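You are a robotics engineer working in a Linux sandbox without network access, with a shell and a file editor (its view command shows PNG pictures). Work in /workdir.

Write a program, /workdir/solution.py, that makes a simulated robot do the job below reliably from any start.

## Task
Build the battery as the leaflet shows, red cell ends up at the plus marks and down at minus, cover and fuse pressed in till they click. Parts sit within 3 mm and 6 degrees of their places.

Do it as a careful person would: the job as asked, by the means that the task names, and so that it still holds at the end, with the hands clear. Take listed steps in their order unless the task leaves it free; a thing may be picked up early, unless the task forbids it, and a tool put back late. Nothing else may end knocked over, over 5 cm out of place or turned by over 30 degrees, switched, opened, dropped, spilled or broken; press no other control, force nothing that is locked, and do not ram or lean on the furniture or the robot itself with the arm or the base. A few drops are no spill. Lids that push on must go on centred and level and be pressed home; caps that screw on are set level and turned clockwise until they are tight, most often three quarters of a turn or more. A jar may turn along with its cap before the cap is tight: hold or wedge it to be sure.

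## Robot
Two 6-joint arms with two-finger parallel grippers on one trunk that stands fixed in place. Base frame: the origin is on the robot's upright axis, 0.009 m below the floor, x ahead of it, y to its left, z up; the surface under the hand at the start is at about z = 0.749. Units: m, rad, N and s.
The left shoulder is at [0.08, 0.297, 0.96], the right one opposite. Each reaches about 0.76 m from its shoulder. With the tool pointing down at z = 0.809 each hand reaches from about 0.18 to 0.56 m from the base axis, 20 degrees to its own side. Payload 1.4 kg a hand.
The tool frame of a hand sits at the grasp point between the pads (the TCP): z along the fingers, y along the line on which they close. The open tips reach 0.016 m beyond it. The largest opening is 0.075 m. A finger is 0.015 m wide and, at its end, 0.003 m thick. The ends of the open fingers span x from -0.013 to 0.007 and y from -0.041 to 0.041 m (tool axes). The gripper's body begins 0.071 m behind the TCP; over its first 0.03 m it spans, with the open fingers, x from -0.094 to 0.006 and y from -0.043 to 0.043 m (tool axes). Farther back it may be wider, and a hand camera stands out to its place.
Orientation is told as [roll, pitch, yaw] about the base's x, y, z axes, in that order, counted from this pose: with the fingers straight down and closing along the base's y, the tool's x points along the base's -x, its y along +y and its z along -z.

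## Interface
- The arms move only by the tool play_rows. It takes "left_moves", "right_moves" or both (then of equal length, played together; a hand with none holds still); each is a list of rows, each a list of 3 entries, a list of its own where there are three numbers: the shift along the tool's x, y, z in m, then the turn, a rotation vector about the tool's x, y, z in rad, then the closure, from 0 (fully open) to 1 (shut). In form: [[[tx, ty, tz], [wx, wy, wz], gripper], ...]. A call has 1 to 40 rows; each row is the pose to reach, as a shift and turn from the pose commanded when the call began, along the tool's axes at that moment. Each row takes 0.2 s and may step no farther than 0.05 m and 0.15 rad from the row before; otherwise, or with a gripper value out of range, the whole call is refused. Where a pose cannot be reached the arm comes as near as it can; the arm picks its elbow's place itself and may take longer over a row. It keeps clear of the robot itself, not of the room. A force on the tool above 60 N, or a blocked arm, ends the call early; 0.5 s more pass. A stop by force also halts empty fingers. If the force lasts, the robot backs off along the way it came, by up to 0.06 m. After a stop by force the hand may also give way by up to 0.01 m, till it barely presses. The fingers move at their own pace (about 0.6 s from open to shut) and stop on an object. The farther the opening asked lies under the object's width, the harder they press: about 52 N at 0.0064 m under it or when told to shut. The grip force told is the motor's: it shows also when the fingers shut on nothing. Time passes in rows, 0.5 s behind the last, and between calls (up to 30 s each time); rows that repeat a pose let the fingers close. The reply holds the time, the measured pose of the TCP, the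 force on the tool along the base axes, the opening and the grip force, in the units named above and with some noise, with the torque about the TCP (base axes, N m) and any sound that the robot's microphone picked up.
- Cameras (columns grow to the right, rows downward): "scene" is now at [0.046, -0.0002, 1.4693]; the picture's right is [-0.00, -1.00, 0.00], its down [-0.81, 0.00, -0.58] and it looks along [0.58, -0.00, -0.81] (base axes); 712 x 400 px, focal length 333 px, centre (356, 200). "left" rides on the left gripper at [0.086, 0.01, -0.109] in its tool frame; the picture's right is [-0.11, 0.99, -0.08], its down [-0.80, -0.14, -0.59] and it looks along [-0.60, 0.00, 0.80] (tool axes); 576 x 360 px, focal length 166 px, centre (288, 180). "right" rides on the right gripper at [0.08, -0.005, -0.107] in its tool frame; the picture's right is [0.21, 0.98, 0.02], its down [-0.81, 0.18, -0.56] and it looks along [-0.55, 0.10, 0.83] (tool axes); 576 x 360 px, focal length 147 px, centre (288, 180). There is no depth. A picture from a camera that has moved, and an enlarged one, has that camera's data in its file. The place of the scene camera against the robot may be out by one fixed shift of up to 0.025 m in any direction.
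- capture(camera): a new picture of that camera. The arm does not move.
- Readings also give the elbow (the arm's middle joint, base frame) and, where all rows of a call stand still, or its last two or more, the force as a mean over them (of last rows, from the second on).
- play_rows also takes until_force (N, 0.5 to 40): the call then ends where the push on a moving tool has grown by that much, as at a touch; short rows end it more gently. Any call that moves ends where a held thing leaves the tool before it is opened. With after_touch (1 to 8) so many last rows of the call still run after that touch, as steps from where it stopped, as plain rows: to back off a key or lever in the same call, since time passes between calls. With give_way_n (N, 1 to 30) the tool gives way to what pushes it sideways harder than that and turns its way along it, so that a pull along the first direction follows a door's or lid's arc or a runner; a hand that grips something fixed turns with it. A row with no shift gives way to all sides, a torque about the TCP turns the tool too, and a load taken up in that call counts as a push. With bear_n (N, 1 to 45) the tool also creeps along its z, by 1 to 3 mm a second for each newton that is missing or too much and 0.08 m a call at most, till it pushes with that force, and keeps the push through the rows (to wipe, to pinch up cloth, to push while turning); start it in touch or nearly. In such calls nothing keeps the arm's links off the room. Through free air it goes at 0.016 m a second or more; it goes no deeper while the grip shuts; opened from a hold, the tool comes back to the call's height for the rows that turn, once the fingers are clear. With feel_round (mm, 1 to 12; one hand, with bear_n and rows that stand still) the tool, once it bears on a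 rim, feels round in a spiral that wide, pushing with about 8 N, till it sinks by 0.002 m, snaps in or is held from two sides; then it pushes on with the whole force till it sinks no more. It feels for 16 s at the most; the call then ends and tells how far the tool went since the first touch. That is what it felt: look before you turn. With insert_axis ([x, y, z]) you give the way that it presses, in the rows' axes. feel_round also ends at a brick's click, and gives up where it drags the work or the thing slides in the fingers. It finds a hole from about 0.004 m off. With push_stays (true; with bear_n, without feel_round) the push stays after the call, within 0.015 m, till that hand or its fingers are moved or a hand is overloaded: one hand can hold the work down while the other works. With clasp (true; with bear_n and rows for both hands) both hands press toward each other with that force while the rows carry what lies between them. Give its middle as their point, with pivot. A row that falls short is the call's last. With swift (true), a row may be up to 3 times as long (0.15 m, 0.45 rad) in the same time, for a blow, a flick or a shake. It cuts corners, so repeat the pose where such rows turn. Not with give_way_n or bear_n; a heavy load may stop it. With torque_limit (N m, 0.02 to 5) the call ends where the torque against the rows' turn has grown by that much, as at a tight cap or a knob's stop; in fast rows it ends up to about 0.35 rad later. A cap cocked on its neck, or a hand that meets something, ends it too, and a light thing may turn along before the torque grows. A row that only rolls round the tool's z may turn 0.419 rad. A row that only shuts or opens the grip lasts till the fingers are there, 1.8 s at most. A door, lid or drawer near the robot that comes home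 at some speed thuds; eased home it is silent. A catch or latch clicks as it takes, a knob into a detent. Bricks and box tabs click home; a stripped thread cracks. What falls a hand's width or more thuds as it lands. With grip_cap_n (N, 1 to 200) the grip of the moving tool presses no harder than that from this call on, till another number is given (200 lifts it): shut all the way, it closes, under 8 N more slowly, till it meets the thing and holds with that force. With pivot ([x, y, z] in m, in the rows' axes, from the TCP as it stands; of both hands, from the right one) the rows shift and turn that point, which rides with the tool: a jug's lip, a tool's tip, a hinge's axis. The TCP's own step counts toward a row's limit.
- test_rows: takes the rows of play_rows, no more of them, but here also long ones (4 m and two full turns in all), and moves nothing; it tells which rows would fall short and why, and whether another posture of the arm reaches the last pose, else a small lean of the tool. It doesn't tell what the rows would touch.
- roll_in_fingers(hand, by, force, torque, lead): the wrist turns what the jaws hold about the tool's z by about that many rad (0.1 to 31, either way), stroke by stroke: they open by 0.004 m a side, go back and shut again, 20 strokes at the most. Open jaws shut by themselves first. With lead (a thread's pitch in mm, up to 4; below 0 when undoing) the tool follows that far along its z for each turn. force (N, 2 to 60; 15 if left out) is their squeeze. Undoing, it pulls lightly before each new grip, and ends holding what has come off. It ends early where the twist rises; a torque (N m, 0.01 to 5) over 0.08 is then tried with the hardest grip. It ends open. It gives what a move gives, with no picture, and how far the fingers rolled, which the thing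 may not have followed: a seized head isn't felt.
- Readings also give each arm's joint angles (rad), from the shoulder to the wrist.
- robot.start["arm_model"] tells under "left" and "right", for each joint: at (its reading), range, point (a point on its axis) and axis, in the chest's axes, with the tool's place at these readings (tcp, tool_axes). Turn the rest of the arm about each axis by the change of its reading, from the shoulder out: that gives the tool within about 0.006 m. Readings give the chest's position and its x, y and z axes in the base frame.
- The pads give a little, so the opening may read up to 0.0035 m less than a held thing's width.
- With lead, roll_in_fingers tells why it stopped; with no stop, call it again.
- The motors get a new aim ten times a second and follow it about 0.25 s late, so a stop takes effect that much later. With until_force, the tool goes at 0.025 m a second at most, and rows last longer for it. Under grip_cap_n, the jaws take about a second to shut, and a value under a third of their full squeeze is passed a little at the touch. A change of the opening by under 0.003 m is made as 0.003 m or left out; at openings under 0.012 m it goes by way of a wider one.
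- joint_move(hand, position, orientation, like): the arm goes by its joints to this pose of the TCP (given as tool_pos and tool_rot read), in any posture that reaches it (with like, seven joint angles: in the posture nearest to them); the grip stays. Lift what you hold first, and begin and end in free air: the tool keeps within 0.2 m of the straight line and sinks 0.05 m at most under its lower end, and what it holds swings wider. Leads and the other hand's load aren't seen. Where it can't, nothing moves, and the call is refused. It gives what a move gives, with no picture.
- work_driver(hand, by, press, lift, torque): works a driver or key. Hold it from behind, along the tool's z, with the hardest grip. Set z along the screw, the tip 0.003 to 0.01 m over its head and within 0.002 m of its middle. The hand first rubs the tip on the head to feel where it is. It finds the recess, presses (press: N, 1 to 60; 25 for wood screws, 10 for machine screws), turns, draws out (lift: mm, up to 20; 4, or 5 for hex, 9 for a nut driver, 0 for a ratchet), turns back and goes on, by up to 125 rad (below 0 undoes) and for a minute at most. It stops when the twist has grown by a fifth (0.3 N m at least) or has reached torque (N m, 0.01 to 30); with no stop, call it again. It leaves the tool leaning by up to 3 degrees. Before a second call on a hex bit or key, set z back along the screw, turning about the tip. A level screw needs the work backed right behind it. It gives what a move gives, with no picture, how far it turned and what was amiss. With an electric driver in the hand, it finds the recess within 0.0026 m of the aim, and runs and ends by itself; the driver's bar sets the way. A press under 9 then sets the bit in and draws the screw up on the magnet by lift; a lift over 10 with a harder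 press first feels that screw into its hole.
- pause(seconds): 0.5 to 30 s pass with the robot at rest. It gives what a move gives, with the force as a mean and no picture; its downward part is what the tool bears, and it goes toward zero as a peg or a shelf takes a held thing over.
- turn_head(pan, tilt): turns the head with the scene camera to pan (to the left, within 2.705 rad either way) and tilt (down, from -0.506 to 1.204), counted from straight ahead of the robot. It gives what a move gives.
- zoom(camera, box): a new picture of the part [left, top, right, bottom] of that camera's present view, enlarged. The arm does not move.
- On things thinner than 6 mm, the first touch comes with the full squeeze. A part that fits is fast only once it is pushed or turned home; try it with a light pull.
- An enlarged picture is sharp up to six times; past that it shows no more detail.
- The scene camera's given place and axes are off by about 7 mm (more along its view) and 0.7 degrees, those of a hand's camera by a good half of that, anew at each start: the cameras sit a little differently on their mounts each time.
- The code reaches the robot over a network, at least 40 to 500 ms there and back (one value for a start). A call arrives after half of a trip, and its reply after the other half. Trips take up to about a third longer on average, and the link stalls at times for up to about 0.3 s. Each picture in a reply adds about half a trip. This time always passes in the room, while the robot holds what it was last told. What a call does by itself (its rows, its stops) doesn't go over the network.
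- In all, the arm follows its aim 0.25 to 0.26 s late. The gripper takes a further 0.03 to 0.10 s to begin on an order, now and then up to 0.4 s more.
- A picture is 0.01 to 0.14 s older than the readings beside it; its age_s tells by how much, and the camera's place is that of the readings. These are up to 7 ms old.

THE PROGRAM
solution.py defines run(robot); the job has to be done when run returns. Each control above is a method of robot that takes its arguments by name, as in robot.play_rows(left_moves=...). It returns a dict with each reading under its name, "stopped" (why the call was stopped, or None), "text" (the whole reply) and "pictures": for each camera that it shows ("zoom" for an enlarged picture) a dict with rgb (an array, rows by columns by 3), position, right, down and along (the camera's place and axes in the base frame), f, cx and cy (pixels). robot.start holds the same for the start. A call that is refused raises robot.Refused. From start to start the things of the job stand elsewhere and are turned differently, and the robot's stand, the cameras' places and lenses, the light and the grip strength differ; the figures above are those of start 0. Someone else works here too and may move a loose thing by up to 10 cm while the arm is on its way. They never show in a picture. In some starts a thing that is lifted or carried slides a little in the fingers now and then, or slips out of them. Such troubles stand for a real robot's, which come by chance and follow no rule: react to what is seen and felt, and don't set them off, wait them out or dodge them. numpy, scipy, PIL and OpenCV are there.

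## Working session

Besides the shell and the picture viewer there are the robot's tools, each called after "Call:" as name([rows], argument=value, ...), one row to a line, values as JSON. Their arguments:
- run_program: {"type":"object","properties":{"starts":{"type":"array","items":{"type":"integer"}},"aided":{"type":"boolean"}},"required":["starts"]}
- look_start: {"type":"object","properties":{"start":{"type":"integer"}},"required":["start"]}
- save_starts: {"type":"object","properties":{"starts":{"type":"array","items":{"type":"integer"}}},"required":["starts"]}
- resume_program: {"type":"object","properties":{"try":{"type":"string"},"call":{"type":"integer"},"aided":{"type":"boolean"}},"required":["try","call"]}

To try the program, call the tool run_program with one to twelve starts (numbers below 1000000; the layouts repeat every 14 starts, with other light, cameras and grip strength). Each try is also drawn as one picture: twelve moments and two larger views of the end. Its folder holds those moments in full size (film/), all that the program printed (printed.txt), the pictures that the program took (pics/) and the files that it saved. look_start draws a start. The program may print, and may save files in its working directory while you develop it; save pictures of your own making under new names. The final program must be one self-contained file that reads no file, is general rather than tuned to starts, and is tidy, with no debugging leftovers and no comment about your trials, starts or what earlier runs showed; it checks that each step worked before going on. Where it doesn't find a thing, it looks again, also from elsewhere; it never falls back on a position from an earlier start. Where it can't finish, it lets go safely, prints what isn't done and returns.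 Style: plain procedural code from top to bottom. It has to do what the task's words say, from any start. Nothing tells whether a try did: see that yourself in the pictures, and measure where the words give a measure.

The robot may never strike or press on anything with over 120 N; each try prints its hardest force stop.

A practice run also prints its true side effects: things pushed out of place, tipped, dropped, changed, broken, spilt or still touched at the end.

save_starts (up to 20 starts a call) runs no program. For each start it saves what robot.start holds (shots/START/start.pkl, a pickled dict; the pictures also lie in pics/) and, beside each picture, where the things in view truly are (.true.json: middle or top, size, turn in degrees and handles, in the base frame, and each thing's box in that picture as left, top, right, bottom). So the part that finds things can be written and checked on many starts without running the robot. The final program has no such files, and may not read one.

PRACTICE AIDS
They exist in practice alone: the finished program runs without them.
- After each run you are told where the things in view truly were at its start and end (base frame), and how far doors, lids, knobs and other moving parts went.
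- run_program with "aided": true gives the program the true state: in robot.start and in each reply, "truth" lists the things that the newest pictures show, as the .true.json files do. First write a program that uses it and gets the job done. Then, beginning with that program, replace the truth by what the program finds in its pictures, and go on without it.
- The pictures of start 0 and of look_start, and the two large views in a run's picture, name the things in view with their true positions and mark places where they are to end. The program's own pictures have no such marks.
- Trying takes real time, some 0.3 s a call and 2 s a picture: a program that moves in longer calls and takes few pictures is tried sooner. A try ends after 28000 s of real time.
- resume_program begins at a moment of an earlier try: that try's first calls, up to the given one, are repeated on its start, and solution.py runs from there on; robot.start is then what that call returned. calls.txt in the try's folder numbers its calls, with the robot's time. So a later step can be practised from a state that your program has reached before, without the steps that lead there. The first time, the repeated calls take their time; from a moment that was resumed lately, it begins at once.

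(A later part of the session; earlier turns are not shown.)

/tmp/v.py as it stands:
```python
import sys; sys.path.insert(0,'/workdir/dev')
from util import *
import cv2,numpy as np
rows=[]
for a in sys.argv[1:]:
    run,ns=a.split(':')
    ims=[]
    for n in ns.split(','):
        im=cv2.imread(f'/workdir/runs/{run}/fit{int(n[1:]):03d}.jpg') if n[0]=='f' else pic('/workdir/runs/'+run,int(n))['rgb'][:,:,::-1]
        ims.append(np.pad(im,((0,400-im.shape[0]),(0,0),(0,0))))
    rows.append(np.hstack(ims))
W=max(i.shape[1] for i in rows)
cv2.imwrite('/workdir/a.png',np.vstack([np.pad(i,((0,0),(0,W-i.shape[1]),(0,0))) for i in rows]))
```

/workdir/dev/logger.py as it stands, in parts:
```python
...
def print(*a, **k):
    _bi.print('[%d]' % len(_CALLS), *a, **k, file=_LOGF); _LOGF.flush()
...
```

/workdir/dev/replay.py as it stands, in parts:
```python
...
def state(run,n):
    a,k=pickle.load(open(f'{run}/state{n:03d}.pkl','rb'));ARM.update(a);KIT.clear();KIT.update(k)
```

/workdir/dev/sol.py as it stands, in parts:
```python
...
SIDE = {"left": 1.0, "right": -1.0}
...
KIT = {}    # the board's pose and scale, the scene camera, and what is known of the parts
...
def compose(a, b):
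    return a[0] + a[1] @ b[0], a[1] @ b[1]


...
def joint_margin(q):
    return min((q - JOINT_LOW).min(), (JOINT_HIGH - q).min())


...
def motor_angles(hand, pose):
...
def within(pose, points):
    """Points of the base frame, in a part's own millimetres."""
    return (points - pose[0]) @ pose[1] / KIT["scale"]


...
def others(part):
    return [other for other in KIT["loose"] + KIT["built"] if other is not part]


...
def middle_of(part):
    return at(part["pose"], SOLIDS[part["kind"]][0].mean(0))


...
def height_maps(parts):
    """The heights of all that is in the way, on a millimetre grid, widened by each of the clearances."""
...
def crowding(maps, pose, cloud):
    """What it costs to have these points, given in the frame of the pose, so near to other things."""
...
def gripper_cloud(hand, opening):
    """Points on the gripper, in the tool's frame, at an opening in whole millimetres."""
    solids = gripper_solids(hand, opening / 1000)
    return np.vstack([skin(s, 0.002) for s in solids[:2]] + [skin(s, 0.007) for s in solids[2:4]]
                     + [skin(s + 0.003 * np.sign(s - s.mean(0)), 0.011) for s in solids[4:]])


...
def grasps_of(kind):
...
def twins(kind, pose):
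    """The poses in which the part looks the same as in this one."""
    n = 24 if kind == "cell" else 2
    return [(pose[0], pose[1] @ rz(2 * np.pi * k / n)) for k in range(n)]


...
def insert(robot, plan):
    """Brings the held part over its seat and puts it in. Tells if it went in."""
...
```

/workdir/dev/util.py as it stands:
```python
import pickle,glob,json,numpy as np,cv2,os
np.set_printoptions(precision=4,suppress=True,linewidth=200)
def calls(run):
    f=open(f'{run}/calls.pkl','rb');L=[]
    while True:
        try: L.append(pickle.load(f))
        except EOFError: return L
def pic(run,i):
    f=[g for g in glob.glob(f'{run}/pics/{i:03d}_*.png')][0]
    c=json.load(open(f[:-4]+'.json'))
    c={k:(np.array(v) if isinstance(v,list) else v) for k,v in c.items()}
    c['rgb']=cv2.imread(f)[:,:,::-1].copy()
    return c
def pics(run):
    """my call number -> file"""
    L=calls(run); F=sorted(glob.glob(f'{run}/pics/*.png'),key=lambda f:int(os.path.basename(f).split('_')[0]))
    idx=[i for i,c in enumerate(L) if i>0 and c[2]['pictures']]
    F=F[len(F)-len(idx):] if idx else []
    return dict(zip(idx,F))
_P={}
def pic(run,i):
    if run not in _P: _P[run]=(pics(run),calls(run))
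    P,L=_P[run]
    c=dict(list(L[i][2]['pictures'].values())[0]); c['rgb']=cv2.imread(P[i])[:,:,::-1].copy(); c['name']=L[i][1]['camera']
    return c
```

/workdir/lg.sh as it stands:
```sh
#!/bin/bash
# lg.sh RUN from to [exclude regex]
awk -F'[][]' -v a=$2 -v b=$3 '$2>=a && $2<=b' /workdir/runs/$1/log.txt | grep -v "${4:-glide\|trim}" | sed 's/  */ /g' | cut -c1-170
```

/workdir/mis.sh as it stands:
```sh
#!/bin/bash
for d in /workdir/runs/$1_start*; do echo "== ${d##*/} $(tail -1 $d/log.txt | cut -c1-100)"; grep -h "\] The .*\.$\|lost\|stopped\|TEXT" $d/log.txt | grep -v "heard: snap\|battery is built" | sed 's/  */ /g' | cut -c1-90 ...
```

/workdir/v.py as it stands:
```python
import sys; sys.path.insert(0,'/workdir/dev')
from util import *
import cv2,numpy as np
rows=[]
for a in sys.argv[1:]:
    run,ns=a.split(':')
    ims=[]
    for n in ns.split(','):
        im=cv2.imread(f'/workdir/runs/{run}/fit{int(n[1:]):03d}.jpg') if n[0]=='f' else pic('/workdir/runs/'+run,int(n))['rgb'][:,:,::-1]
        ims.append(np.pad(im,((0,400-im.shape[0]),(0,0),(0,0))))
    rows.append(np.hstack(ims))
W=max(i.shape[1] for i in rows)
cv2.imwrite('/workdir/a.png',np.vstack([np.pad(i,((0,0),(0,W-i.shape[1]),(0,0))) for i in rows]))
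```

```bash
cd /workdir; ./mis.sh 054; ./lg.sh 054_start196 300 430 'glide\|trim\|slid \|board 0\|slide' | head -70
```

```text
== 054_start196 [424] Not done: 3 x cell to be built in; 1 x spacer to be built in; 1 x contact board to be built in
[334] TEXT stopped in row 6 (right hand): the held thing left the tool; the commanded pose [334] A move was stopped: stopped in row 6 (right hand): the held thing left the tool; the [343] The cell is not in its seat. [346] lost cell [-12. -43. 58.] 

== 054_start197 [717] The battery is built.
[489] The contact board did not go in. [520] The cover was not gripped. 

== 054_start199 [731] The battery is built.

== 054_start200 [727] The battery is built.
[68] lost fuse [-105. -29. 2.] [397] The cell did not go in. [596] TEXT left hand out of reach, approached as far as the arm can: row 25 (row 25: the a [596] A move was stopped: stopped in row 25 (left hand): the arm was blocked (arm near the 

== 054_start202 [655] The battery is built.
[94] lost cover [ 63. 210. 27.] 

== 054_start203 [628] Not done: 1 x fuse to be built in.
[559] The fuse lies the other way round. [563] lost fuse [ -98. -239. 2.] 

== 054_start204 [960] The battery is built.
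[289] The cell is not in its seat. [295] The cell is not in its seat. [357] The cell is not in its seat. [493] The spacer did not go in. [648] The fuse lies the other way round. [652] lost fuse [ -90. -118. 2.] [742] The fuse is not in its seat. [771] lost fuse [ 8. -3. 100.] [859] The fuse is not in its seat. [865] The fuse is not in its seat. 

== 054_start205 [654] The battery is built.
[386] The cell did not go in. 

== 054_start206 [680] The battery is built.
[183] The cell did not go in. 

== 054_start207 [694] The battery is built.
[155] The cell did not go in. 

== 054_start208 [670] The battery is built.
[420] TEXT stopped in row 7 (right hand): the held thing left the tool; the commanded pose [420] A move was stopped: stopped in row 7 (right hand): the held thing left the tool; the [429] The spacer is not in its seat. [432] lost spacer [ 2. 3. 66.] 

== 054_start209 [676] Not done: 1 x fuse to be built in.
[605] The fuse was not gripped. [615] The fuse lies the other way round. [619] lost fuse [-104. -213. 2.] 

[301] at grasp [-0.2 0.2 -1.8]
[302] gripped 0.0175 0.0186 [ 0.2 0.1 -1.6]
[307] fit cell s30/57 s209/282 r52/58 r203/254 l66/81 l231/283 moved [-0.2 -0.5 0.1] [-0.5 -0.8 0.1] grip change [-0.3 -0.4 2.5] [ 7. -1. 1. 0. 7. 7.]
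[311] fit cell s32/56 s203/273 r39/62 r190/240 l67/81 l231/280 moved [-0.1 -0.2 -0.4] [-0. -0.3 -0. ] grip change [ 0. -0.1 0.3] [ 7. 1. -4. 5. 9. 8.]
[314] entering [ 0.1 -1. 3.6]
[315] lowered 2 [ 0.1 -0.4 -10.3] 0.0102
[315] let go True 0.0175
[322] fit cell s41/66 s226/308 l39/57 l272/316 r48/67 r257/313 moved [-0.2 0.4 0.5] [-0.8 0. 0. ] [-3. 5. -5. 4. -1. -7.]
[322] SEATED cell [-0.2 0.4 0.4] [0. 0.8]
[322] STATE 7
[325] PLAN cell right 3.8 True 0 6 0.019 [-67. 230. 32.] [-11. -44. 37.]
[328] fit cell s0/0 s23/23 r50/61 r9/10 moved [-1.1 -2.5 0.1] [-0.1 -0.1 -0. ] [-1. 1. 3. 1. 3. -7.]
[331] at grasp [ 1. 0.5 -0.1]
[332] gripped 0.0178 0.0186 [ 0.9 0.4 -0.1]
[334] TEXT stopped in row 6 (right hand): the held thing left the tool; the commanded pose is now the measured one
[334] A move was stopped: stopped in row 6 (right hand): the held thing left the tool; the commanded pose is now the measured one
[336] let go False 0.0
[343] fit cell s3/65 s186/264 l3/52 l278/319 r8/65 r253/300 moved [ 0.9 1.3 -1.3] [-1.6 2.2 -0. ] [-4. 4. -4. 3. -1. -7.]
[343] guesses [-0.72 -0.63 -0.62 -0.57 -0.44]
[343] fit cell s9/91 s185/261 l11/68 l280/321 r22/90 r255/304 moved [2.7 7.6 6.2] [ 7.5 -4.4 1.2] [-3. 4. -5. 4. -1. -6.]
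[343] The cell is not in its seat.
[343] STATE 7
[346] lost cell [-12. -43. 58.]
[348] props [ 0.57 0.36 -0.22 0.42 -0.31 -0.24 -0.12 -0.14 -0.37 -0.34 -0.14]
[348] found cell [-46. 193. 9.] [ 0.92 -0.4 -0. ] 58 8 0.34
[363] found cell [-84. 195. 32.] [ 0.01 -0. -1. ] 72 18 0.29
[363] STATE 7
[381] found cell [-111. 155. 32.] [ 0. -0. -1.] 62 0 0.3
[381] STATE 7
[399] props [ 0.57 0.31 -0.4 0.4 -0.47 -0.39 -0.28 -0.44 -0.44 -0.51 -0.36]
[399] found cell [-45. 193. 9.] [ 0.92 -0.4 -0.01] 52 4 0.35
[399] STATE built
[424] BOARD [ 4.5 -1.3 0. ] [ 0. 0. -0.1]
[424] Not done: 3 x cell to be built in; 1 x spacer to be built in; 1 x contact board to be built in; 1 x cover to be built in; 1 x fuse to be built in.
```

```bash
cd /workdir && python3 v.py 054_start196:345,347,352; sed -n 344,364p runs/054_start196/calls.txt | tr '\n' ';'; ./lg.sh 054_start196 0 60 'glide\|trim\|slid \|board 0\|slide\|sight' | grep found; grep PLAN runs/054_start196/log.txt
```

```text
344 618.4 s zoom;345 618.8 s zoom;346 619.2 s zoom;347 619.8 s zoom;348 620.2 s zoom;349 636.2 s play_rows;350 636.5 s zoom;351 639.4 s play_rows;352 639.6 s zoom;353 640.1 s zoom;354 640.5 s zoom;355 640.9 s zoom;356 641.3 s zoom;357 641.7 s zoom;358 642.1 s zoom;359 642.5 s zoom;360 642.9 s zoom;361 643.4 s zoom;362 643.9 s zoom;363 644.3 s zoom;364 658.5 s zoom;[9] found spacer [ -7. -179. 12.] [-0. 0.01 1. ] 180 0 0.36
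[9] found contact board [ 73. -176. 5.] [0. 0. 1.] 230 0 0.21
[9] found cell [-43. 149. 32.] [ 0. -0. -1.] 86 4 0.47
[9] found cell [-21. 105. 32.] [ 0. -0. -1.] 62 0 0.45
[9] found cell [ 10. 205. 32.] [-0. 0. 1.] 86 5 0.39
[9] found cell [-110. 287. 32.] [-0. -0. 1.] 84 6 0.38
[9] found cell [-67. 230. 32.] [-0. 0. 1.] 67 5 0.37
[9] found cell [-82. 197. 32.] [-0. -0. -1.] 74 17 0.39
[9] found cell [-111. 155. 32.] [ 0. -0. -1.] 62 0 0.38
[9] found cell [-127. 188. 32.] [ 0. -0. -1.] 87 4 0.34
[9] found cell [-85. 74. 32.] [-0. 0.01 1. ] 73 18 0.0
[9] found cell [-126. 76. 32.] [-0. 0. 1.] 85 6 0.29
[48] found cover [ 99. 189. 35.] [ 0. -0. 1.] 434 29 1.31
[48] found fuse [-107. -130. 2.] [-0.48 0.88 0. ] 136 6 0.39
[97] PLAN cell left 2.3 True 0 14 0.019 [ 10. 205.  32.] [11. 22. 37.]
[128] PLAN cell right 2.3 True 0 14 0.019 [-86.  74.  32.] [ 11. -22.  37.]
[159] PLAN cell right 2.8 True 0 34 0.019 [-22. 105.  32.] [11. 44. 37.]
[190] PLAN cell right 2.9 True 0 34 0.019 [-126.  189.   32.] [11.  0. 37.]
[226] PLAN cell left 2.8 True 0 34 0.019 [-43. 149.  32.] [ 11. -44.  37.]
[259] PLAN cell left 3.4 True 0.006 3 0.019 [-126.   76.   32.] [-11.  44.  37.]
[295] PLAN cell left 3.7 True 0.012 4 0.019 [-110.  287.   32.] [-11.  -0.  37.]
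[325] PLAN cell right 3.8 True 0 6 0.019 [-67. 230.  32.] [-11. -44.  37.]
```

View /workdir/a.png

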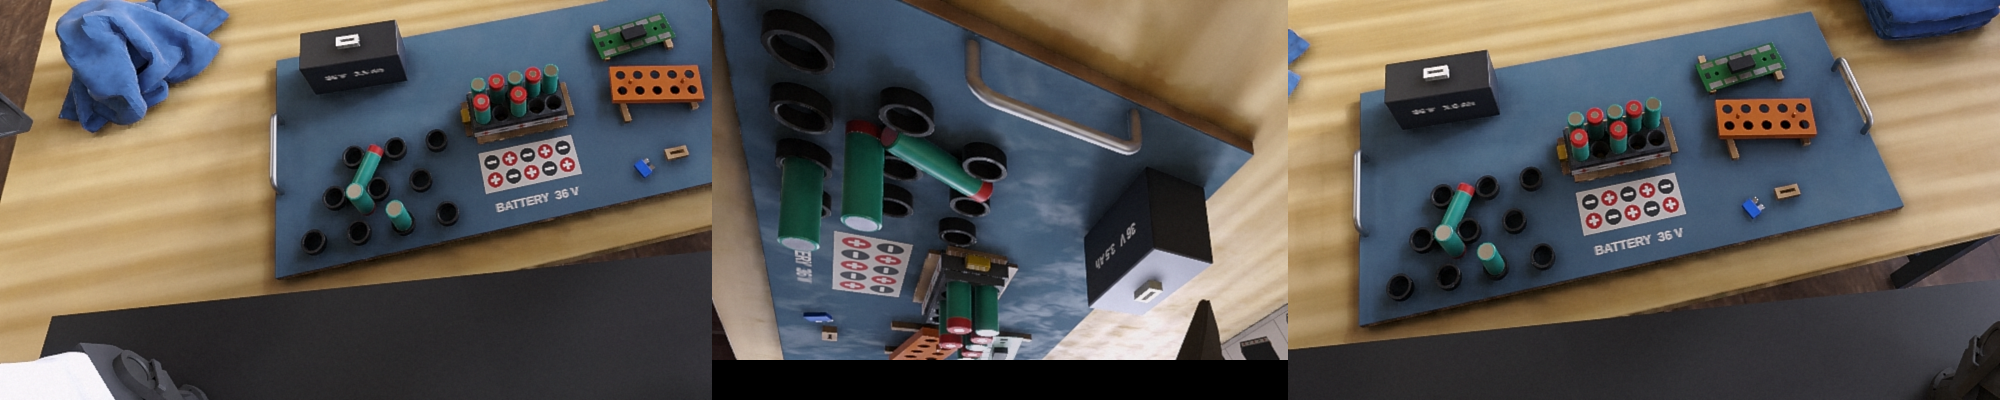

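```bash
cd /workdir && ./lg.sh 054_start203 520 610 'glide\|trim\|slid \|board 0\|slide\|press ' | head -50; echo; ./lg.sh 054_start209 560 660 'glide\|trim\|slid \|board 0\|slide\|press ' | head -50; grep "found fuse" runs/054_start20[39]/log.txt | head -20
```

```text
[524] TEXT heard: snap
[526] pressed 30 1 -1.0
[533] fit cover s163/200 s132/132 l156/200 l228/231 r161/200 r141/141 moved [-0.9 0.7 0.1] [0.1 0.2 0.2] [ -6. 2. 4. -1. -6. -10.]
[533] SEATED cover [-0.9 0.7 0.1] [ 0.2 -0.1]
[533] STATE 13
[536] PLAN fuse right 11.6 False 0 17 0.019 [-107. -118. 2.] [-106. -246. 2.]
[539] guesses [0.47 0.06]
[539] fit fuse s40/69 s188/202 r55/80 r11/11 moved [-0.1 0. 0.1] [-1.1 0.5 0.4] [-0. -4. -2. 5. -7. 5.]
[542] at grasp [ 0.3 1.1 -2. ]
[543] gripped 0.0185 0.0194 [ 0.2 2.1 -1.8]
[548] fit fuse s6/27 s24/26 l34/38 l381/434 r28/53 r8/8 moved [-0.5 1.2 0.6] [-0.9 0.3 -0.3] grip change [-0.7 -0.3 -0.8] [ 2. -4. -2. 8. -8. 3.]
[553] STATE 13
[556] PLAN fuse right 5.6 True 0.0052 1 0.019 [-108. -246. 2.] [-0. 4. 89.]
[559] guesses [-0.84 -0.77]
[559] The fuse lies the other way round.
[560] STATE 13
[563] lost fuse [ -98. -239. 2.]
[565] found fuse [ -4. -261. 2.] [ 0.84 0.54 -0. ] 118 12 0.3
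[580] found fuse [ -4. -261. 2.] [ 0.84 0.54 -0. ] 104 19 0.3
[580] STATE 13
[598] found fuse [ -4. -261. 2.] [ 0.84 0.54 -0. ] 105 18 0.3
[598] STATE built

[561] fit cover s65/92 s141/206 l162/228 l220/285 r159/190 r134/155 moved [-0.6 0.2 -0.3] [0.2 0.4 0.3] grip change [-0.1 0.4 -0.3] [-2. -1. 4. -2. -6. -4.]
[565] entering [-0.3 0.8 1.9]
[566] lowered 2 [ 0.6 -1. -39.8] -0.004
[567] lowered 2 [ -0.3 0.8 -12.7] -0.004
[568] lowered 2 [ 0.1 -0.3 -0.1] -0.004
[568] let go True 0.0528
[575] fit cover s157/185 s155/156 l146/202 l209/212 r153/202 r208/208 moved [-0.5 0.9 1.3] [0. 0.3 0.5] [ 1. -2. 4. -2. 3. -2.]
[575] SEATED cover [-0.5 0.9 1.3] [ 0.3 -0. ]
[578] fit cover s127/139 s68/69 r168/183 r63/63 moved [ 0.4 0.1 -1.5] [ 0.1 0.3 -0.2] [-1. -2. 5. -4. -5. -0.]
[586] TEXT heard: snap
[588] pressed 35 1 -1.0
[595] fit cover s160/183 s153/156 l138/200 l209/212 r144/200 r206/206 moved [-0.4 0.9 0.1] [-0. 0.3 0.5] [ 1. -2. 4. -2. 3. -1.]
[595] SEATED cover [-0.4 0.9 0.1] [0.3 0. ]
[595] STATE 13
[598] PLAN fuse right 12.2 False 0 16 0.019 [ -96. -211. 2.] [ -95. -253. 2.]
[601] guesses [0.77 0.2 ]
[601] fit fuse s0/0 s14/17 r72/74 r10/10 moved [-1.4 -1.1 0.1] [0.7 0.1 0.2] [ 1. 4. 5. -3. -7. -1.]
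[604] at grasp [-0.1 -1.5 -1.9]
[605] gripped 0.0117 0.0189 [-0.5 -1.5 -1.9]
[605] The fuse was not gripped.
[609] STATE 13
[612] PLAN fuse right 12.4 False 0 17 0.019 [ -92. -209. 2.] [ -95. -253. 2.]
[615] guesses [-0.8 -0.78]
[615] The fuse lies the other way round.
[616] STATE 13
[619] lost fuse [-104. -213. 2.]
[621] found fuse [ -35. -255. 2.] [-0.94 -0.33 0. ] 99 10 0.18
[636] found fuse [ -35. -255. 2.] [-0.95 -0.31 0. ] 67 15 0.19
[636] STATE 13
[654] found fuse [ -35. -255. 2.] [-0.95 -0.3 0. ] 70 12 0.18
[654] STATE built
runs/054_start203/log.txt:[48] found fuse [ -94. -116.    2.] [0.99 0.16 0.  ] 143 5 0.34
runs/054_start203/log.txt:[565] found fuse [  -4. -261.    2.] [ 0.84  0.54 -0.  ] 118 12 0.3
runs/054_start203/log.txt:[580] found fuse [  -4. -261.    2.] [ 0.84  0.54 -0.  ] 104 19 0.3
runs/054_start203/log.txt:[598] found fuse [  -4. -261.    2.] [ 0.84  0.54 -0.  ] 105 18 0.3
runs/054_start209/log.txt:[48] found fuse [-108. -215.    2.] [-0.95 -0.32  0.  ] 129 5 0.21
runs/054_start209/log.txt:[621] found fuse [ -35. -255.    2.] [-0.94 -0.33  0.  ] 99 10 0.18
runs/054_start209/log.txt:[636] found fuse [ -35. -255.    2.] [-0.95 -0.31  0.  ] 67 15 0.19
runs/054_start209/log.txt:[654] found fuse [ -35. -255.    2.] [-0.95 -0.3   0.  ] 70 12 0.18
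```

```bash
cd /workdir && python3 v.py 054_start203:563,565 054_start209:619,621; cat dev/t_drop.py; cat > dev/t_why.py <<'E'
import sys; sys.path.insert(0,'/workdir/dev')
from replay import *
run,n,kind=sys.argv[1:4]
state('/workdir/runs/'+run,int(n))
print(KIT['board'][0],[(p['kind'],within(KIT['board'],middle_of(p)).round()) for p in KIT['loose']])
for part in KIT['loose']:
    if part['kind']!=kind or (kind=='cell' and abs(part['pose'][1][2,2])>.7): continue
    maps=height_maps(others(part))
    print(middle_of(part), part['pose'][1][:,2])
    for hand,(k,hold) in itertools.product(SIDE,enumerate(grasps_of(kind))):
        for twin in twins(kind,part['pose']):
            tool=compose(twin,hold['pose'])
            if abs(tool[1][2,1])<(0.4 if kind!='cell' else .14) and tool[1][2,2]<-.45:
                q=motor_angles(hand,tool)
                if joint_margin(q)>-.3: print(hand,k,round(hold['width'],3),'lean',np.degrees(np.arcsin(-tool[1][2,0])).round(),'margin',joint_margin(q).round(2),q.round(2),crowding(maps,tool,gripper_cloud(hand,hold['opening'])))
E
python3 dev/t_why.py 054_start203 580 fuse; python3 dev/t_why.py 054_start209 636 fuse; python3 dev/t_why.py 054_start196 363 cell | grep -v "margin -" | head -50
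```

```text
from replay import *
import time
from multiprocessing import Pool
kind=sys.argv[1]; N=int(sys.argv[2])
if kind=='cell': state('runs/036_start138',467)
else: state('runs/036_start137',{'fuse':570,'cover':498,'contact board':439,'spacer':409}[kind])
KIT['loose']=[p for p in KIT['loose'] if p['kind']!=kind]
rng=np.random.default_rng(1)
cloud=part_cloud(kind)
S=[ConvexHull(s).equations for s in fixtures(0.5)+solids_of(others(None))]
def free(pose):
    P=pose[0]+cloud@pose[1].T
    return not any(((P@e[:,:3].T+e[:,3]).max(1)<0).any() for e in S)
poses=[]
face=FLAT if kind in ON_RAILS else ON_SIDE
while len(poses)<N:
    u,v=(rng.uniform(-130,30),rng.uniform(-80,270)) if kind=='cell' else (rng.uniform(-130,90),rng.uniform(-270,120))
    R=KIT['board'][1]@rz(rng.uniform(0,7))@face
    pose=at((at(KIT['board'],(u,v,resting_height(kind,face))),R),-SOLIDS[kind][0].mean(0)),R
    if (kind!='cell' or (90<v<235 and u<-15) or rng.random()<.05) and free(pose): poses.append(pose)
def one(pose):
    t=stand(MAPS,kind,pose,[(0,0)])
    return min([w[0] for w in t.values()],default=np.inf)
MAPS=height_maps(others(None))
t=time.time()
with Pool(2) as p: c=np.array(p.map(one,poses))
print('no grasp',np.isinf(c).sum(),'of',N,'tight',((c>8)&np.isfinite(c)).sum(),time.time()-t)
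im=np.full((600,1240,3),255,np.uint8)
def poly(P,col,th=1):
    w=within(KIT['board'],P); cv2.polylines(im,[cv2.convexHull(np.c_[620-2*w[:,1],300-2*w[:,0]].astype(np.int32))],True,col,th)
for s in fixtures()+solids_of(others(None)): poly(s,(0,0,0),2)
for p,x in sorted(zip(poses,c),key=lambda a:a[1]):
    for s in solids_of([{'kind':kind,'pose':p}]): poly(s,(0,0,255) if np.isinf(x) else (200,255,200))
cv2.imwrite('a.png',im)
[ 0.3761 -0.1058  0.7557] [('fuse', array([  -4., -261.,    2.]))]
[ 0.3868 -0.374   0.758 ] [ 0.8392  0.5438 -0.0005]
right 0 0.019 lean -34.0 margin 0.07 [ 0.01  1.17  1.12  1.41  0.3  -0.49] inf
right 1 0.019 lean -30.0 margin 0.17 [-0.    1.1   1.23  1.31  0.27 -0.52] inf
right 2 0.019 lean -15.0 margin 0.51 [-0.06  0.85  1.58  0.97  0.14 -0.62] inf
right 3 0.019 lean -0.0 margin 0.8 [-0.13  0.66  1.85  0.68 -0.01 -0.71] inf
right 4 0.019 lean 15.0 margin 0.83 [-0.21  0.51  2.07  0.41 -0.2  -0.77] inf
right 5 0.019 lean 30.0 margin 0.62 [-0.33  0.42  2.28  0.13 -0.42 -0.84] inf
right 6 0.019 lean 40.0 margin 0.5 [-0.42  0.41  2.4  -0.05 -0.58 -0.87] inf
right 7 0.019 lean 48.0 margin 0.42 [-0.49  0.43  2.48 -0.22 -0.72 -0.89] inf
right 12 0.019 lean 0.0 margin -0.27 [-0.32  0.49  2.15  0.54 -0.01  2.25] inf
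right 13 0.019 lean -15.0 margin -0.17 [-0.43  0.45  2.32  0.27 -0.23  2.15] inf
right 14 0.019 lean -30.0 margin -0.08 [-0.56  0.5   2.45 -0.01 -0.48  2.06] inf
right 15 0.019 lean -34.0 margin -0.06 [-0.59  0.53  2.47 -0.08 -0.55  2.04] inf
right 16 0.019 lean -10.0 margin 0.62 [-0.35  0.77  1.7   0.86 -0.12  0.64] inf
right 17 0.019 lean -0.0 margin 0.81 [-0.3   0.65  1.86  0.67 -0.01  0.69] inf
right 18 0.019 lean 10.0 margin 0.9 [-0.26  0.56  2.    0.49  0.11  0.73] inf
right 19 0.019 lean -10.0 margin -0.23 [-0.06  0.45  2.28  0.35  0.13 -2.21] 8.0
right 20 0.019 lean 0.0 margin -0.29 [-0.12  0.48  2.17  0.54 -0.01 -2.27] 8.0
right 29 0.016 lean 56.0 margin 0.35 [-0.6   0.51  2.55 -0.39 -0.89 -0.93] inf
right 33 0.016 lean -55.0 margin 0.05 [-0.78  0.82  2.5  -0.42 -0.94  1.93] inf
right 34 0.016 lean -42.0 margin 0.03 [-0.71  0.64  2.5  -0.21 -0.71  1.95] inf
right 35 0.016 lean -36.0 margin 0.01 [-0.66  0.57  2.49 -0.1  -0.6   1.97] inf
[ 0.3776 -0.0419  0.7588] [('fuse', array([ -35., -255.,    2.]))]
[ 0.3331 -0.2953  0.7611] [-0.9506 -0.3103  0.0007]
right 8 0.019 lean 48.0 margin -0.07 [-0.17  0.24  2.97 -0.82 -0.35 -0.21] inf
right 9 0.019 lean 40.0 margin 0.06 [-0.12  0.16  2.84 -0.49 -0.27 -0.21] inf
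right 10 0.019 lean 30.0 margin 0.23 [-0.06  0.17  2.67 -0.17 -0.18 -0.2 ] inf
right 11 0.019 lean 15.0 margin 0.51 [ 0.01  0.3   2.39  0.22 -0.07 -0.17] inf
right 12 0.019 lean -0.0 margin 0.78 [ 0.05  0.49  2.12  0.55  0.01 -0.13] inf
right 13 0.019 lean -15.0 margin 0.6 [ 0.08  0.7   1.84  0.88  0.07 -0.1 ] inf
right 14 0.019 lean -30.0 margin 0.26 [ 0.11  0.96  1.51  1.22  0.11 -0.05] inf
right 15 0.019 lean -34.0 margin 0.17 [ 0.11  1.03  1.42  1.31  0.12 -0.04] inf
right 16 0.019 lean -10.0 margin 0.49 [ 0.27  0.38  2.36  0.41  0.18 -1.49] inf
right 17 0.019 lean 0.0 margin 0.4 [ 0.17  0.36  2.34  0.47  0.01 -1.58] inf
right 18 0.019 lean 10.0 margin 0.3 [ 0.08  0.36  2.3   0.55 -0.16 -1.68] inf
right 19 0.019 lean -10.0 margin 0.75 [-0.2   0.51  2.15  0.6  -0.14  1.18] inf
right 20 0.019 lean -0.0 margin 0.67 [-0.13  0.43  2.23  0.51  0.01  1.26] inf
right 21 0.019 lean 10.0 margin 0.61 [-0.04  0.37  2.29  0.45  0.17  1.34] inf
right 34 0.015 lean -42.0 margin -0.07 [ 0.13  1.25  1.1   1.55  0.14 -0.01] inf
right 35 0.015 lean -36.0 margin 0.08 [ 0.12  1.13  1.26  1.4   0.12 -0.03] inf
[ 0.3776 -0.029   0.7621] [('spacer', array([  -8., -179.,   13.])), ('contact board', array([  73., -177.,    4.])), ('cell', array([-111.,  155.,   32.])), ('cover', array([ 99., 189.,  35.])), ('fuse', array([-107., -130.,    2.])), ('cell', array([-46., 194.,   9.])), ('cell', array([-84., 195.,  32.]))]
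[0.3066 0.1643 0.7711] [ 0.9099 -0.4149  0.0007]
left 9 0.019 lean -32.0 margin 0.11 [-0.49  1.09  1.23  1.37  0.04 -0.05] inf
left 18 0.019 lean -38.0 margin 0.01 [-0.49  1.18  1.14  1.47  0.05 -0.04] inf
left 19 0.019 lean -32.0 margin 0.15 [-0.49  1.06  1.3   1.33  0.04 -0.05] inf
left 43 0.019 lean -30.0 margin 0.27 [-0.49  0.96  1.48  1.21  0.04 -0.05] inf
left 44 0.019 lean 0.0 margin 0.79 [-0.5   0.47  2.11  0.54  0.01 -0.08] inf
left 45 0.019 lean 30.0 margin 0.21 [-0.53  0.13  2.69 -0.22 -0.04 -0.1 ] inf
left 46 0.019 lean -18.0 margin 0.6 [-0.5   0.67  1.89  0.88  0.04 -0.07] inf
left 47 0.019 lean 0.0 margin 0.67 [-0.51  0.39  2.23  0.5   0.01 -0.08] inf
left 48 0.019 lean 18.0 margin 0.33 [-0.53  0.14  2.57  0.09 -0.02 -0.1 ] inf
left 50 0.019 lean -18.0 margin 0.56 [-0.5   0.71  1.82  0.92  0.03 -0.06] inf
left 51 0.019 lean 0.0 margin 0.73 [-0.51  0.43  2.17  0.53  0.01 -0.08] inf
left 52 0.019 lean 18.0 margin 0.38 [-0.52  0.19  2.52  0.1  -0.02 -0.1 ] inf
left 53 0.019 lean 38.0 margin 0.01 [-0.56  0.06  2.89 -0.48 -0.07 -0.11] inf
left 54 0.019 lean -18.0 margin 0.53 [-0.49  0.75  1.74  0.95  0.03 -0.06] inf
left 55 0.019 lean 0.0 margin 0.79 [-0.5   0.46  2.11  0.55  0.01 -0.08] inf
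left 56 0.019 lean 18.0 margin 0.44 [-0.52  0.23  2.46  0.12 -0.01 -0.09] inf
left 57 0.019 lean 38.0 margin 0.07 [-0.55  0.1   2.83 -0.47 -0.06 -0.1 ] inf
left 58 0.019 lean -18.0 margin 0.49 [-0.49  0.79  1.66  0.99  0.03 -0.06] inf
left 59 0.019 lean 0.0 margin 0.85 [-0.5   0.5   2.05  0.57  0.01 -0.07] inf
left 60 0.019 lean 18.0 margin 0.49 [-0.52  0.27  2.41  0.13 -0.01 -0.09] inf
left 61 0.019 lean 38.0 margin 0.12 [-0.54  0.14  2.78 -0.46 -0.06 -0.1 ] inf
left 62 0.019 lean -18.0 margin 0.45 [-0.49  0.83  1.58  1.03  0.03 -0.06] inf
left 63 0.019 lean 0.0 margin 0.88 [-0.5   0.54  1.98  0.6   0.01 -0.07] inf
left 64 0.019 lean 18.0 margin 0.55 [-0.51  0.31  2.35  0.15 -0.01 -0.08] inf
left 65 0.019 lean 38.0 margin 0.17 [-0.53  0.18  2.73 -0.45 -0.05 -0.09] inf
left 86 0.067 lean 45.0 margin 0.05 [-0.17  0.49  2.21  0.69  0.77  1.93] inf
left 86 0.067 lean 30.0 margin 0.29 [-0.33  0.36  2.29  0.54  0.54  1.69] inf
left 86 0.067 lean 15.0 margin 0.48 [-0.5   0.31  2.31  0.49  0.28  1.5 ] inf
left 86 0.067 lean 0.0 margin 0.62 [-0.67  0.35  2.28  0.5   0.02  1.33] inf
left 86 0.067 lean -15.0 margin 0.7 [-0.82  0.46  2.2   0.56 -0.23  1.17] inf
left 86 0.067 lean -30.0 margin 0.79 [-0.94  0.63  2.07  0.69 -0.44  1.  ] inf
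left 86 0.067 lean -45.0 margin 0.6 [-1.02  0.84  1.91  0.88 -0.62  0.82] inf
left 86 0.067 lean -60.0 margin 0.35 [-1.07  1.08  1.71  1.13 -0.76  0.6 ] inf
left 87 0.067 lean 45.0 margin 0.03 [-0.15  0.48  2.2   0.72  0.76  1.95] inf
left 87 0.067 lean 30.0 margin 0.28 [-0.31  0.34  2.28  0.57  0.54  1.7 ] inf
left 87 0.067 lean 15.0 margin 0.48 [-0.49  0.29  2.3   0.51  0.28  1.5 ] inf
left 87 0.067 lean 0.0 margin 0.63 [-0.67  0.33  2.27  0.52  0.02  1.33] inf
left 87 0.067 lean -15.0 margin 0.71 [-0.83  0.45  2.19  0.59 -0.23  1.16] inf
left 87 0.067 lean -30.0 margin 0.77 [-0.95  0.62  2.06  0.71 -0.44  0.99] inf
left 87 0.067 lean -45.0 margin 0.58 [-1.03  0.84  1.9   0.9  -0.61  0.81] inf
left 87 0.067 lean -60.0 margin 0.32 [-1.08  1.08  1.69  1.16 -0.75  0.59] inf
```

View /workdir/a.png

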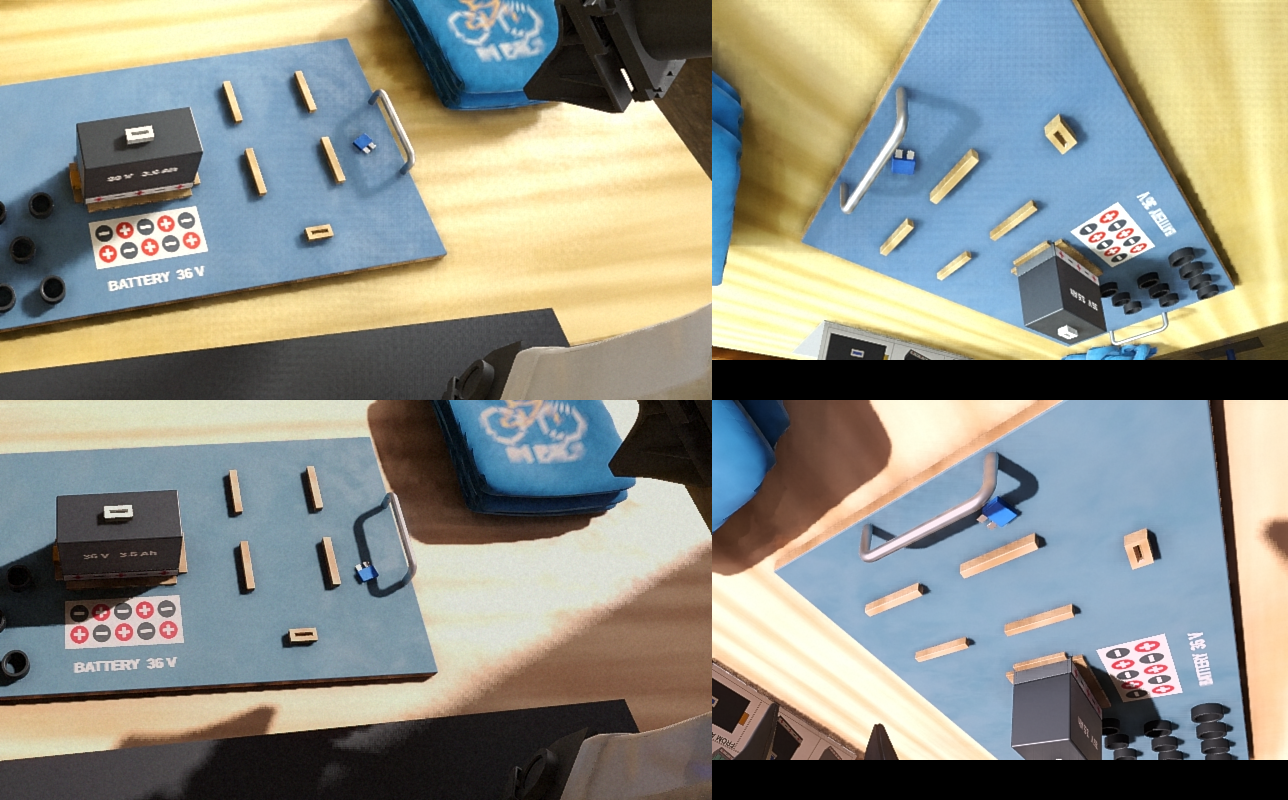

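```bash
cd /workdir; sed -i 's/rng.uniform(-270,120)/rng.uniform(-290,-90) if kind!="cover" else rng.uniform(60,280)/' dev/t_drop.py; for k in spacer "contact board" cover cell fuse; do echo $k; PYTHONPATH=dev python3 dev/t_drop.py "$k" 200; cp a.png "/tmp/drop_${k// /_}.png"; done; python3 -c "
import cv2,numpy as np
I=[cv2.resize(cv2.imread('/tmp/drop_%s.png'%k),None,fx=.6,fy=.6,interpolation=cv2.INTER_AREA) for k in ('contact_board','cover','cell','fuse')]
cv2.imwrite('a.png',np.vstack([np.hstack(I[:2]),np.hstack(I[2:])]))"
```

```text
spacer
contact board
cover
cell
fuseTraceback (most recent call last):
  File "/workdir/dev/t_drop.py", line 1, in <module>
    from replay import *
  File "/workdir/dev/replay.py", line 2, in <module>
    from util import *
  File "/workdir/dev/util.py", line 1, in <module>
    import pickle,glob,json,numpy as np,cv2,os
ModuleNotFoundError: No module named 'cv2'
Traceback (most recent call last):
  File "/workdir/dev/t_drop.py", line 1, in <module>
    from replay import *
  File "/workdir/dev/replay.py", line 2, in <module>
    from util import *
  File "/workdir/dev/util.py", line 1, in <module>
    import pickle,glob,json,numpy as np,cv2,os
ModuleNotFoundError: No module named 'cv2'
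Traceback (most recent call last):
  File "/workdir/dev/t_drop.py", line 1, in <module>
    from replay import *
  File "/workdir/dev/replay.py", line 2, in <module>
    from util import *
  File "/workdir/dev/util.py", line 1, in <module>
    import pickle,glob,json,numpy as np,cv2,os
ModuleNotFoundError: No module named 'cv2'
Traceback (most recent call last):
  File "/workdir/dev/t_drop.py", line 1, in <module>
    from replay import *
  File "/workdir/dev/replay.py", line 2, in <module>
    from util import *
  File "/workdir/dev/util.py", line 1, in <module>
    import pickle,glob,json,numpy as np,cv2,os
ModuleNotFoundError: No module named 'cv2'
Traceback (most recent call last):
  File "/workdir/dev/t_drop.py", line 1, in <module>
    from replay import *
  File "/workdir/dev/replay.py", line 2, in <module>
    from util import *
  File "/workdir/dev/util.py", line 1, in <module>
    import pickle,glob,json,numpy as np,cv2,os
ModuleNotFoundError: No module named 'cv2'
```

View /workdir/a.png

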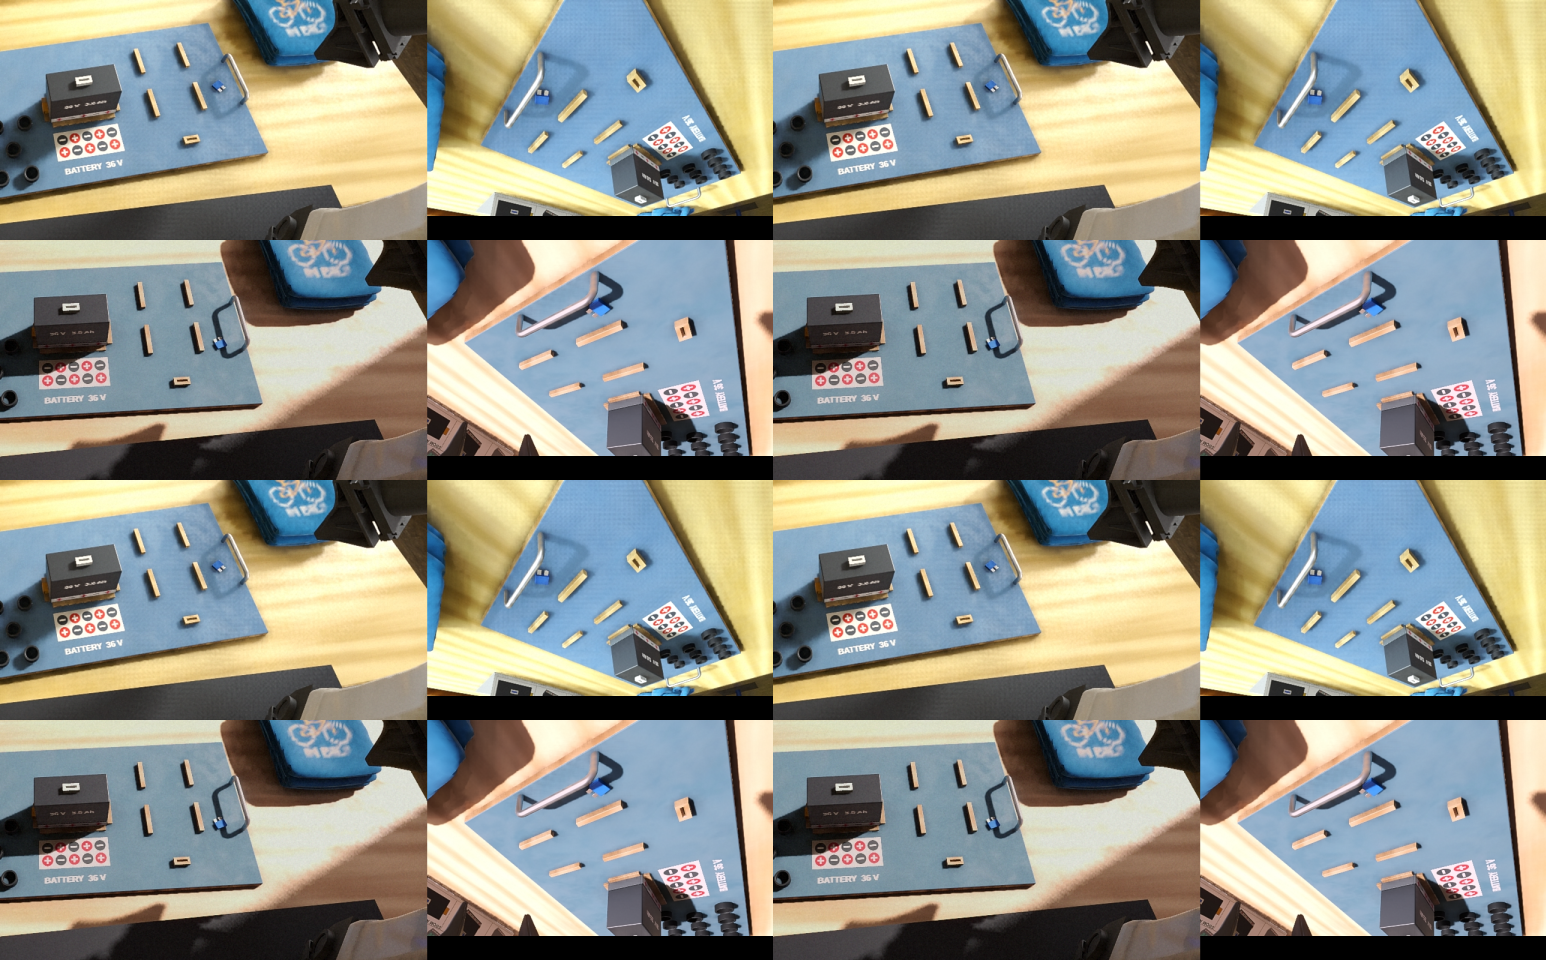

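```bash
cd /workdir && for k in spacer "contact board" cover cell fuse; do echo $k; python3 dev/t_drop.py "$k" 200 && cp a.png "/tmp/drop_${k// /_}.png"; done; python3 -c "
import cv2,numpy as np
I=[cv2.resize(cv2.imread('/tmp/drop_%s.png'%k),None,fx=.6,fy=.6,interpolation=cv2.INTER_AREA) for k in ('contact_board','cover','cell','fuse')]
cv2.imwrite('a.png',np.vstack([np.hstack(I[:2]),np.hstack(I[2:])]))"
```

```text
spacer
no grasp 3 of 200 tight 1 2.9132399559020996
contact board
no grasp 17 of 200 tight 2 1.2815146446228027
cover
no grasp 0 of 200 tight 0 1.2070631980895996
cell
no grasp 1 of 200 tight 0 14.39505648612976
fuse
no grasp 13 of 200 tight 5 1.1949965953826904
```

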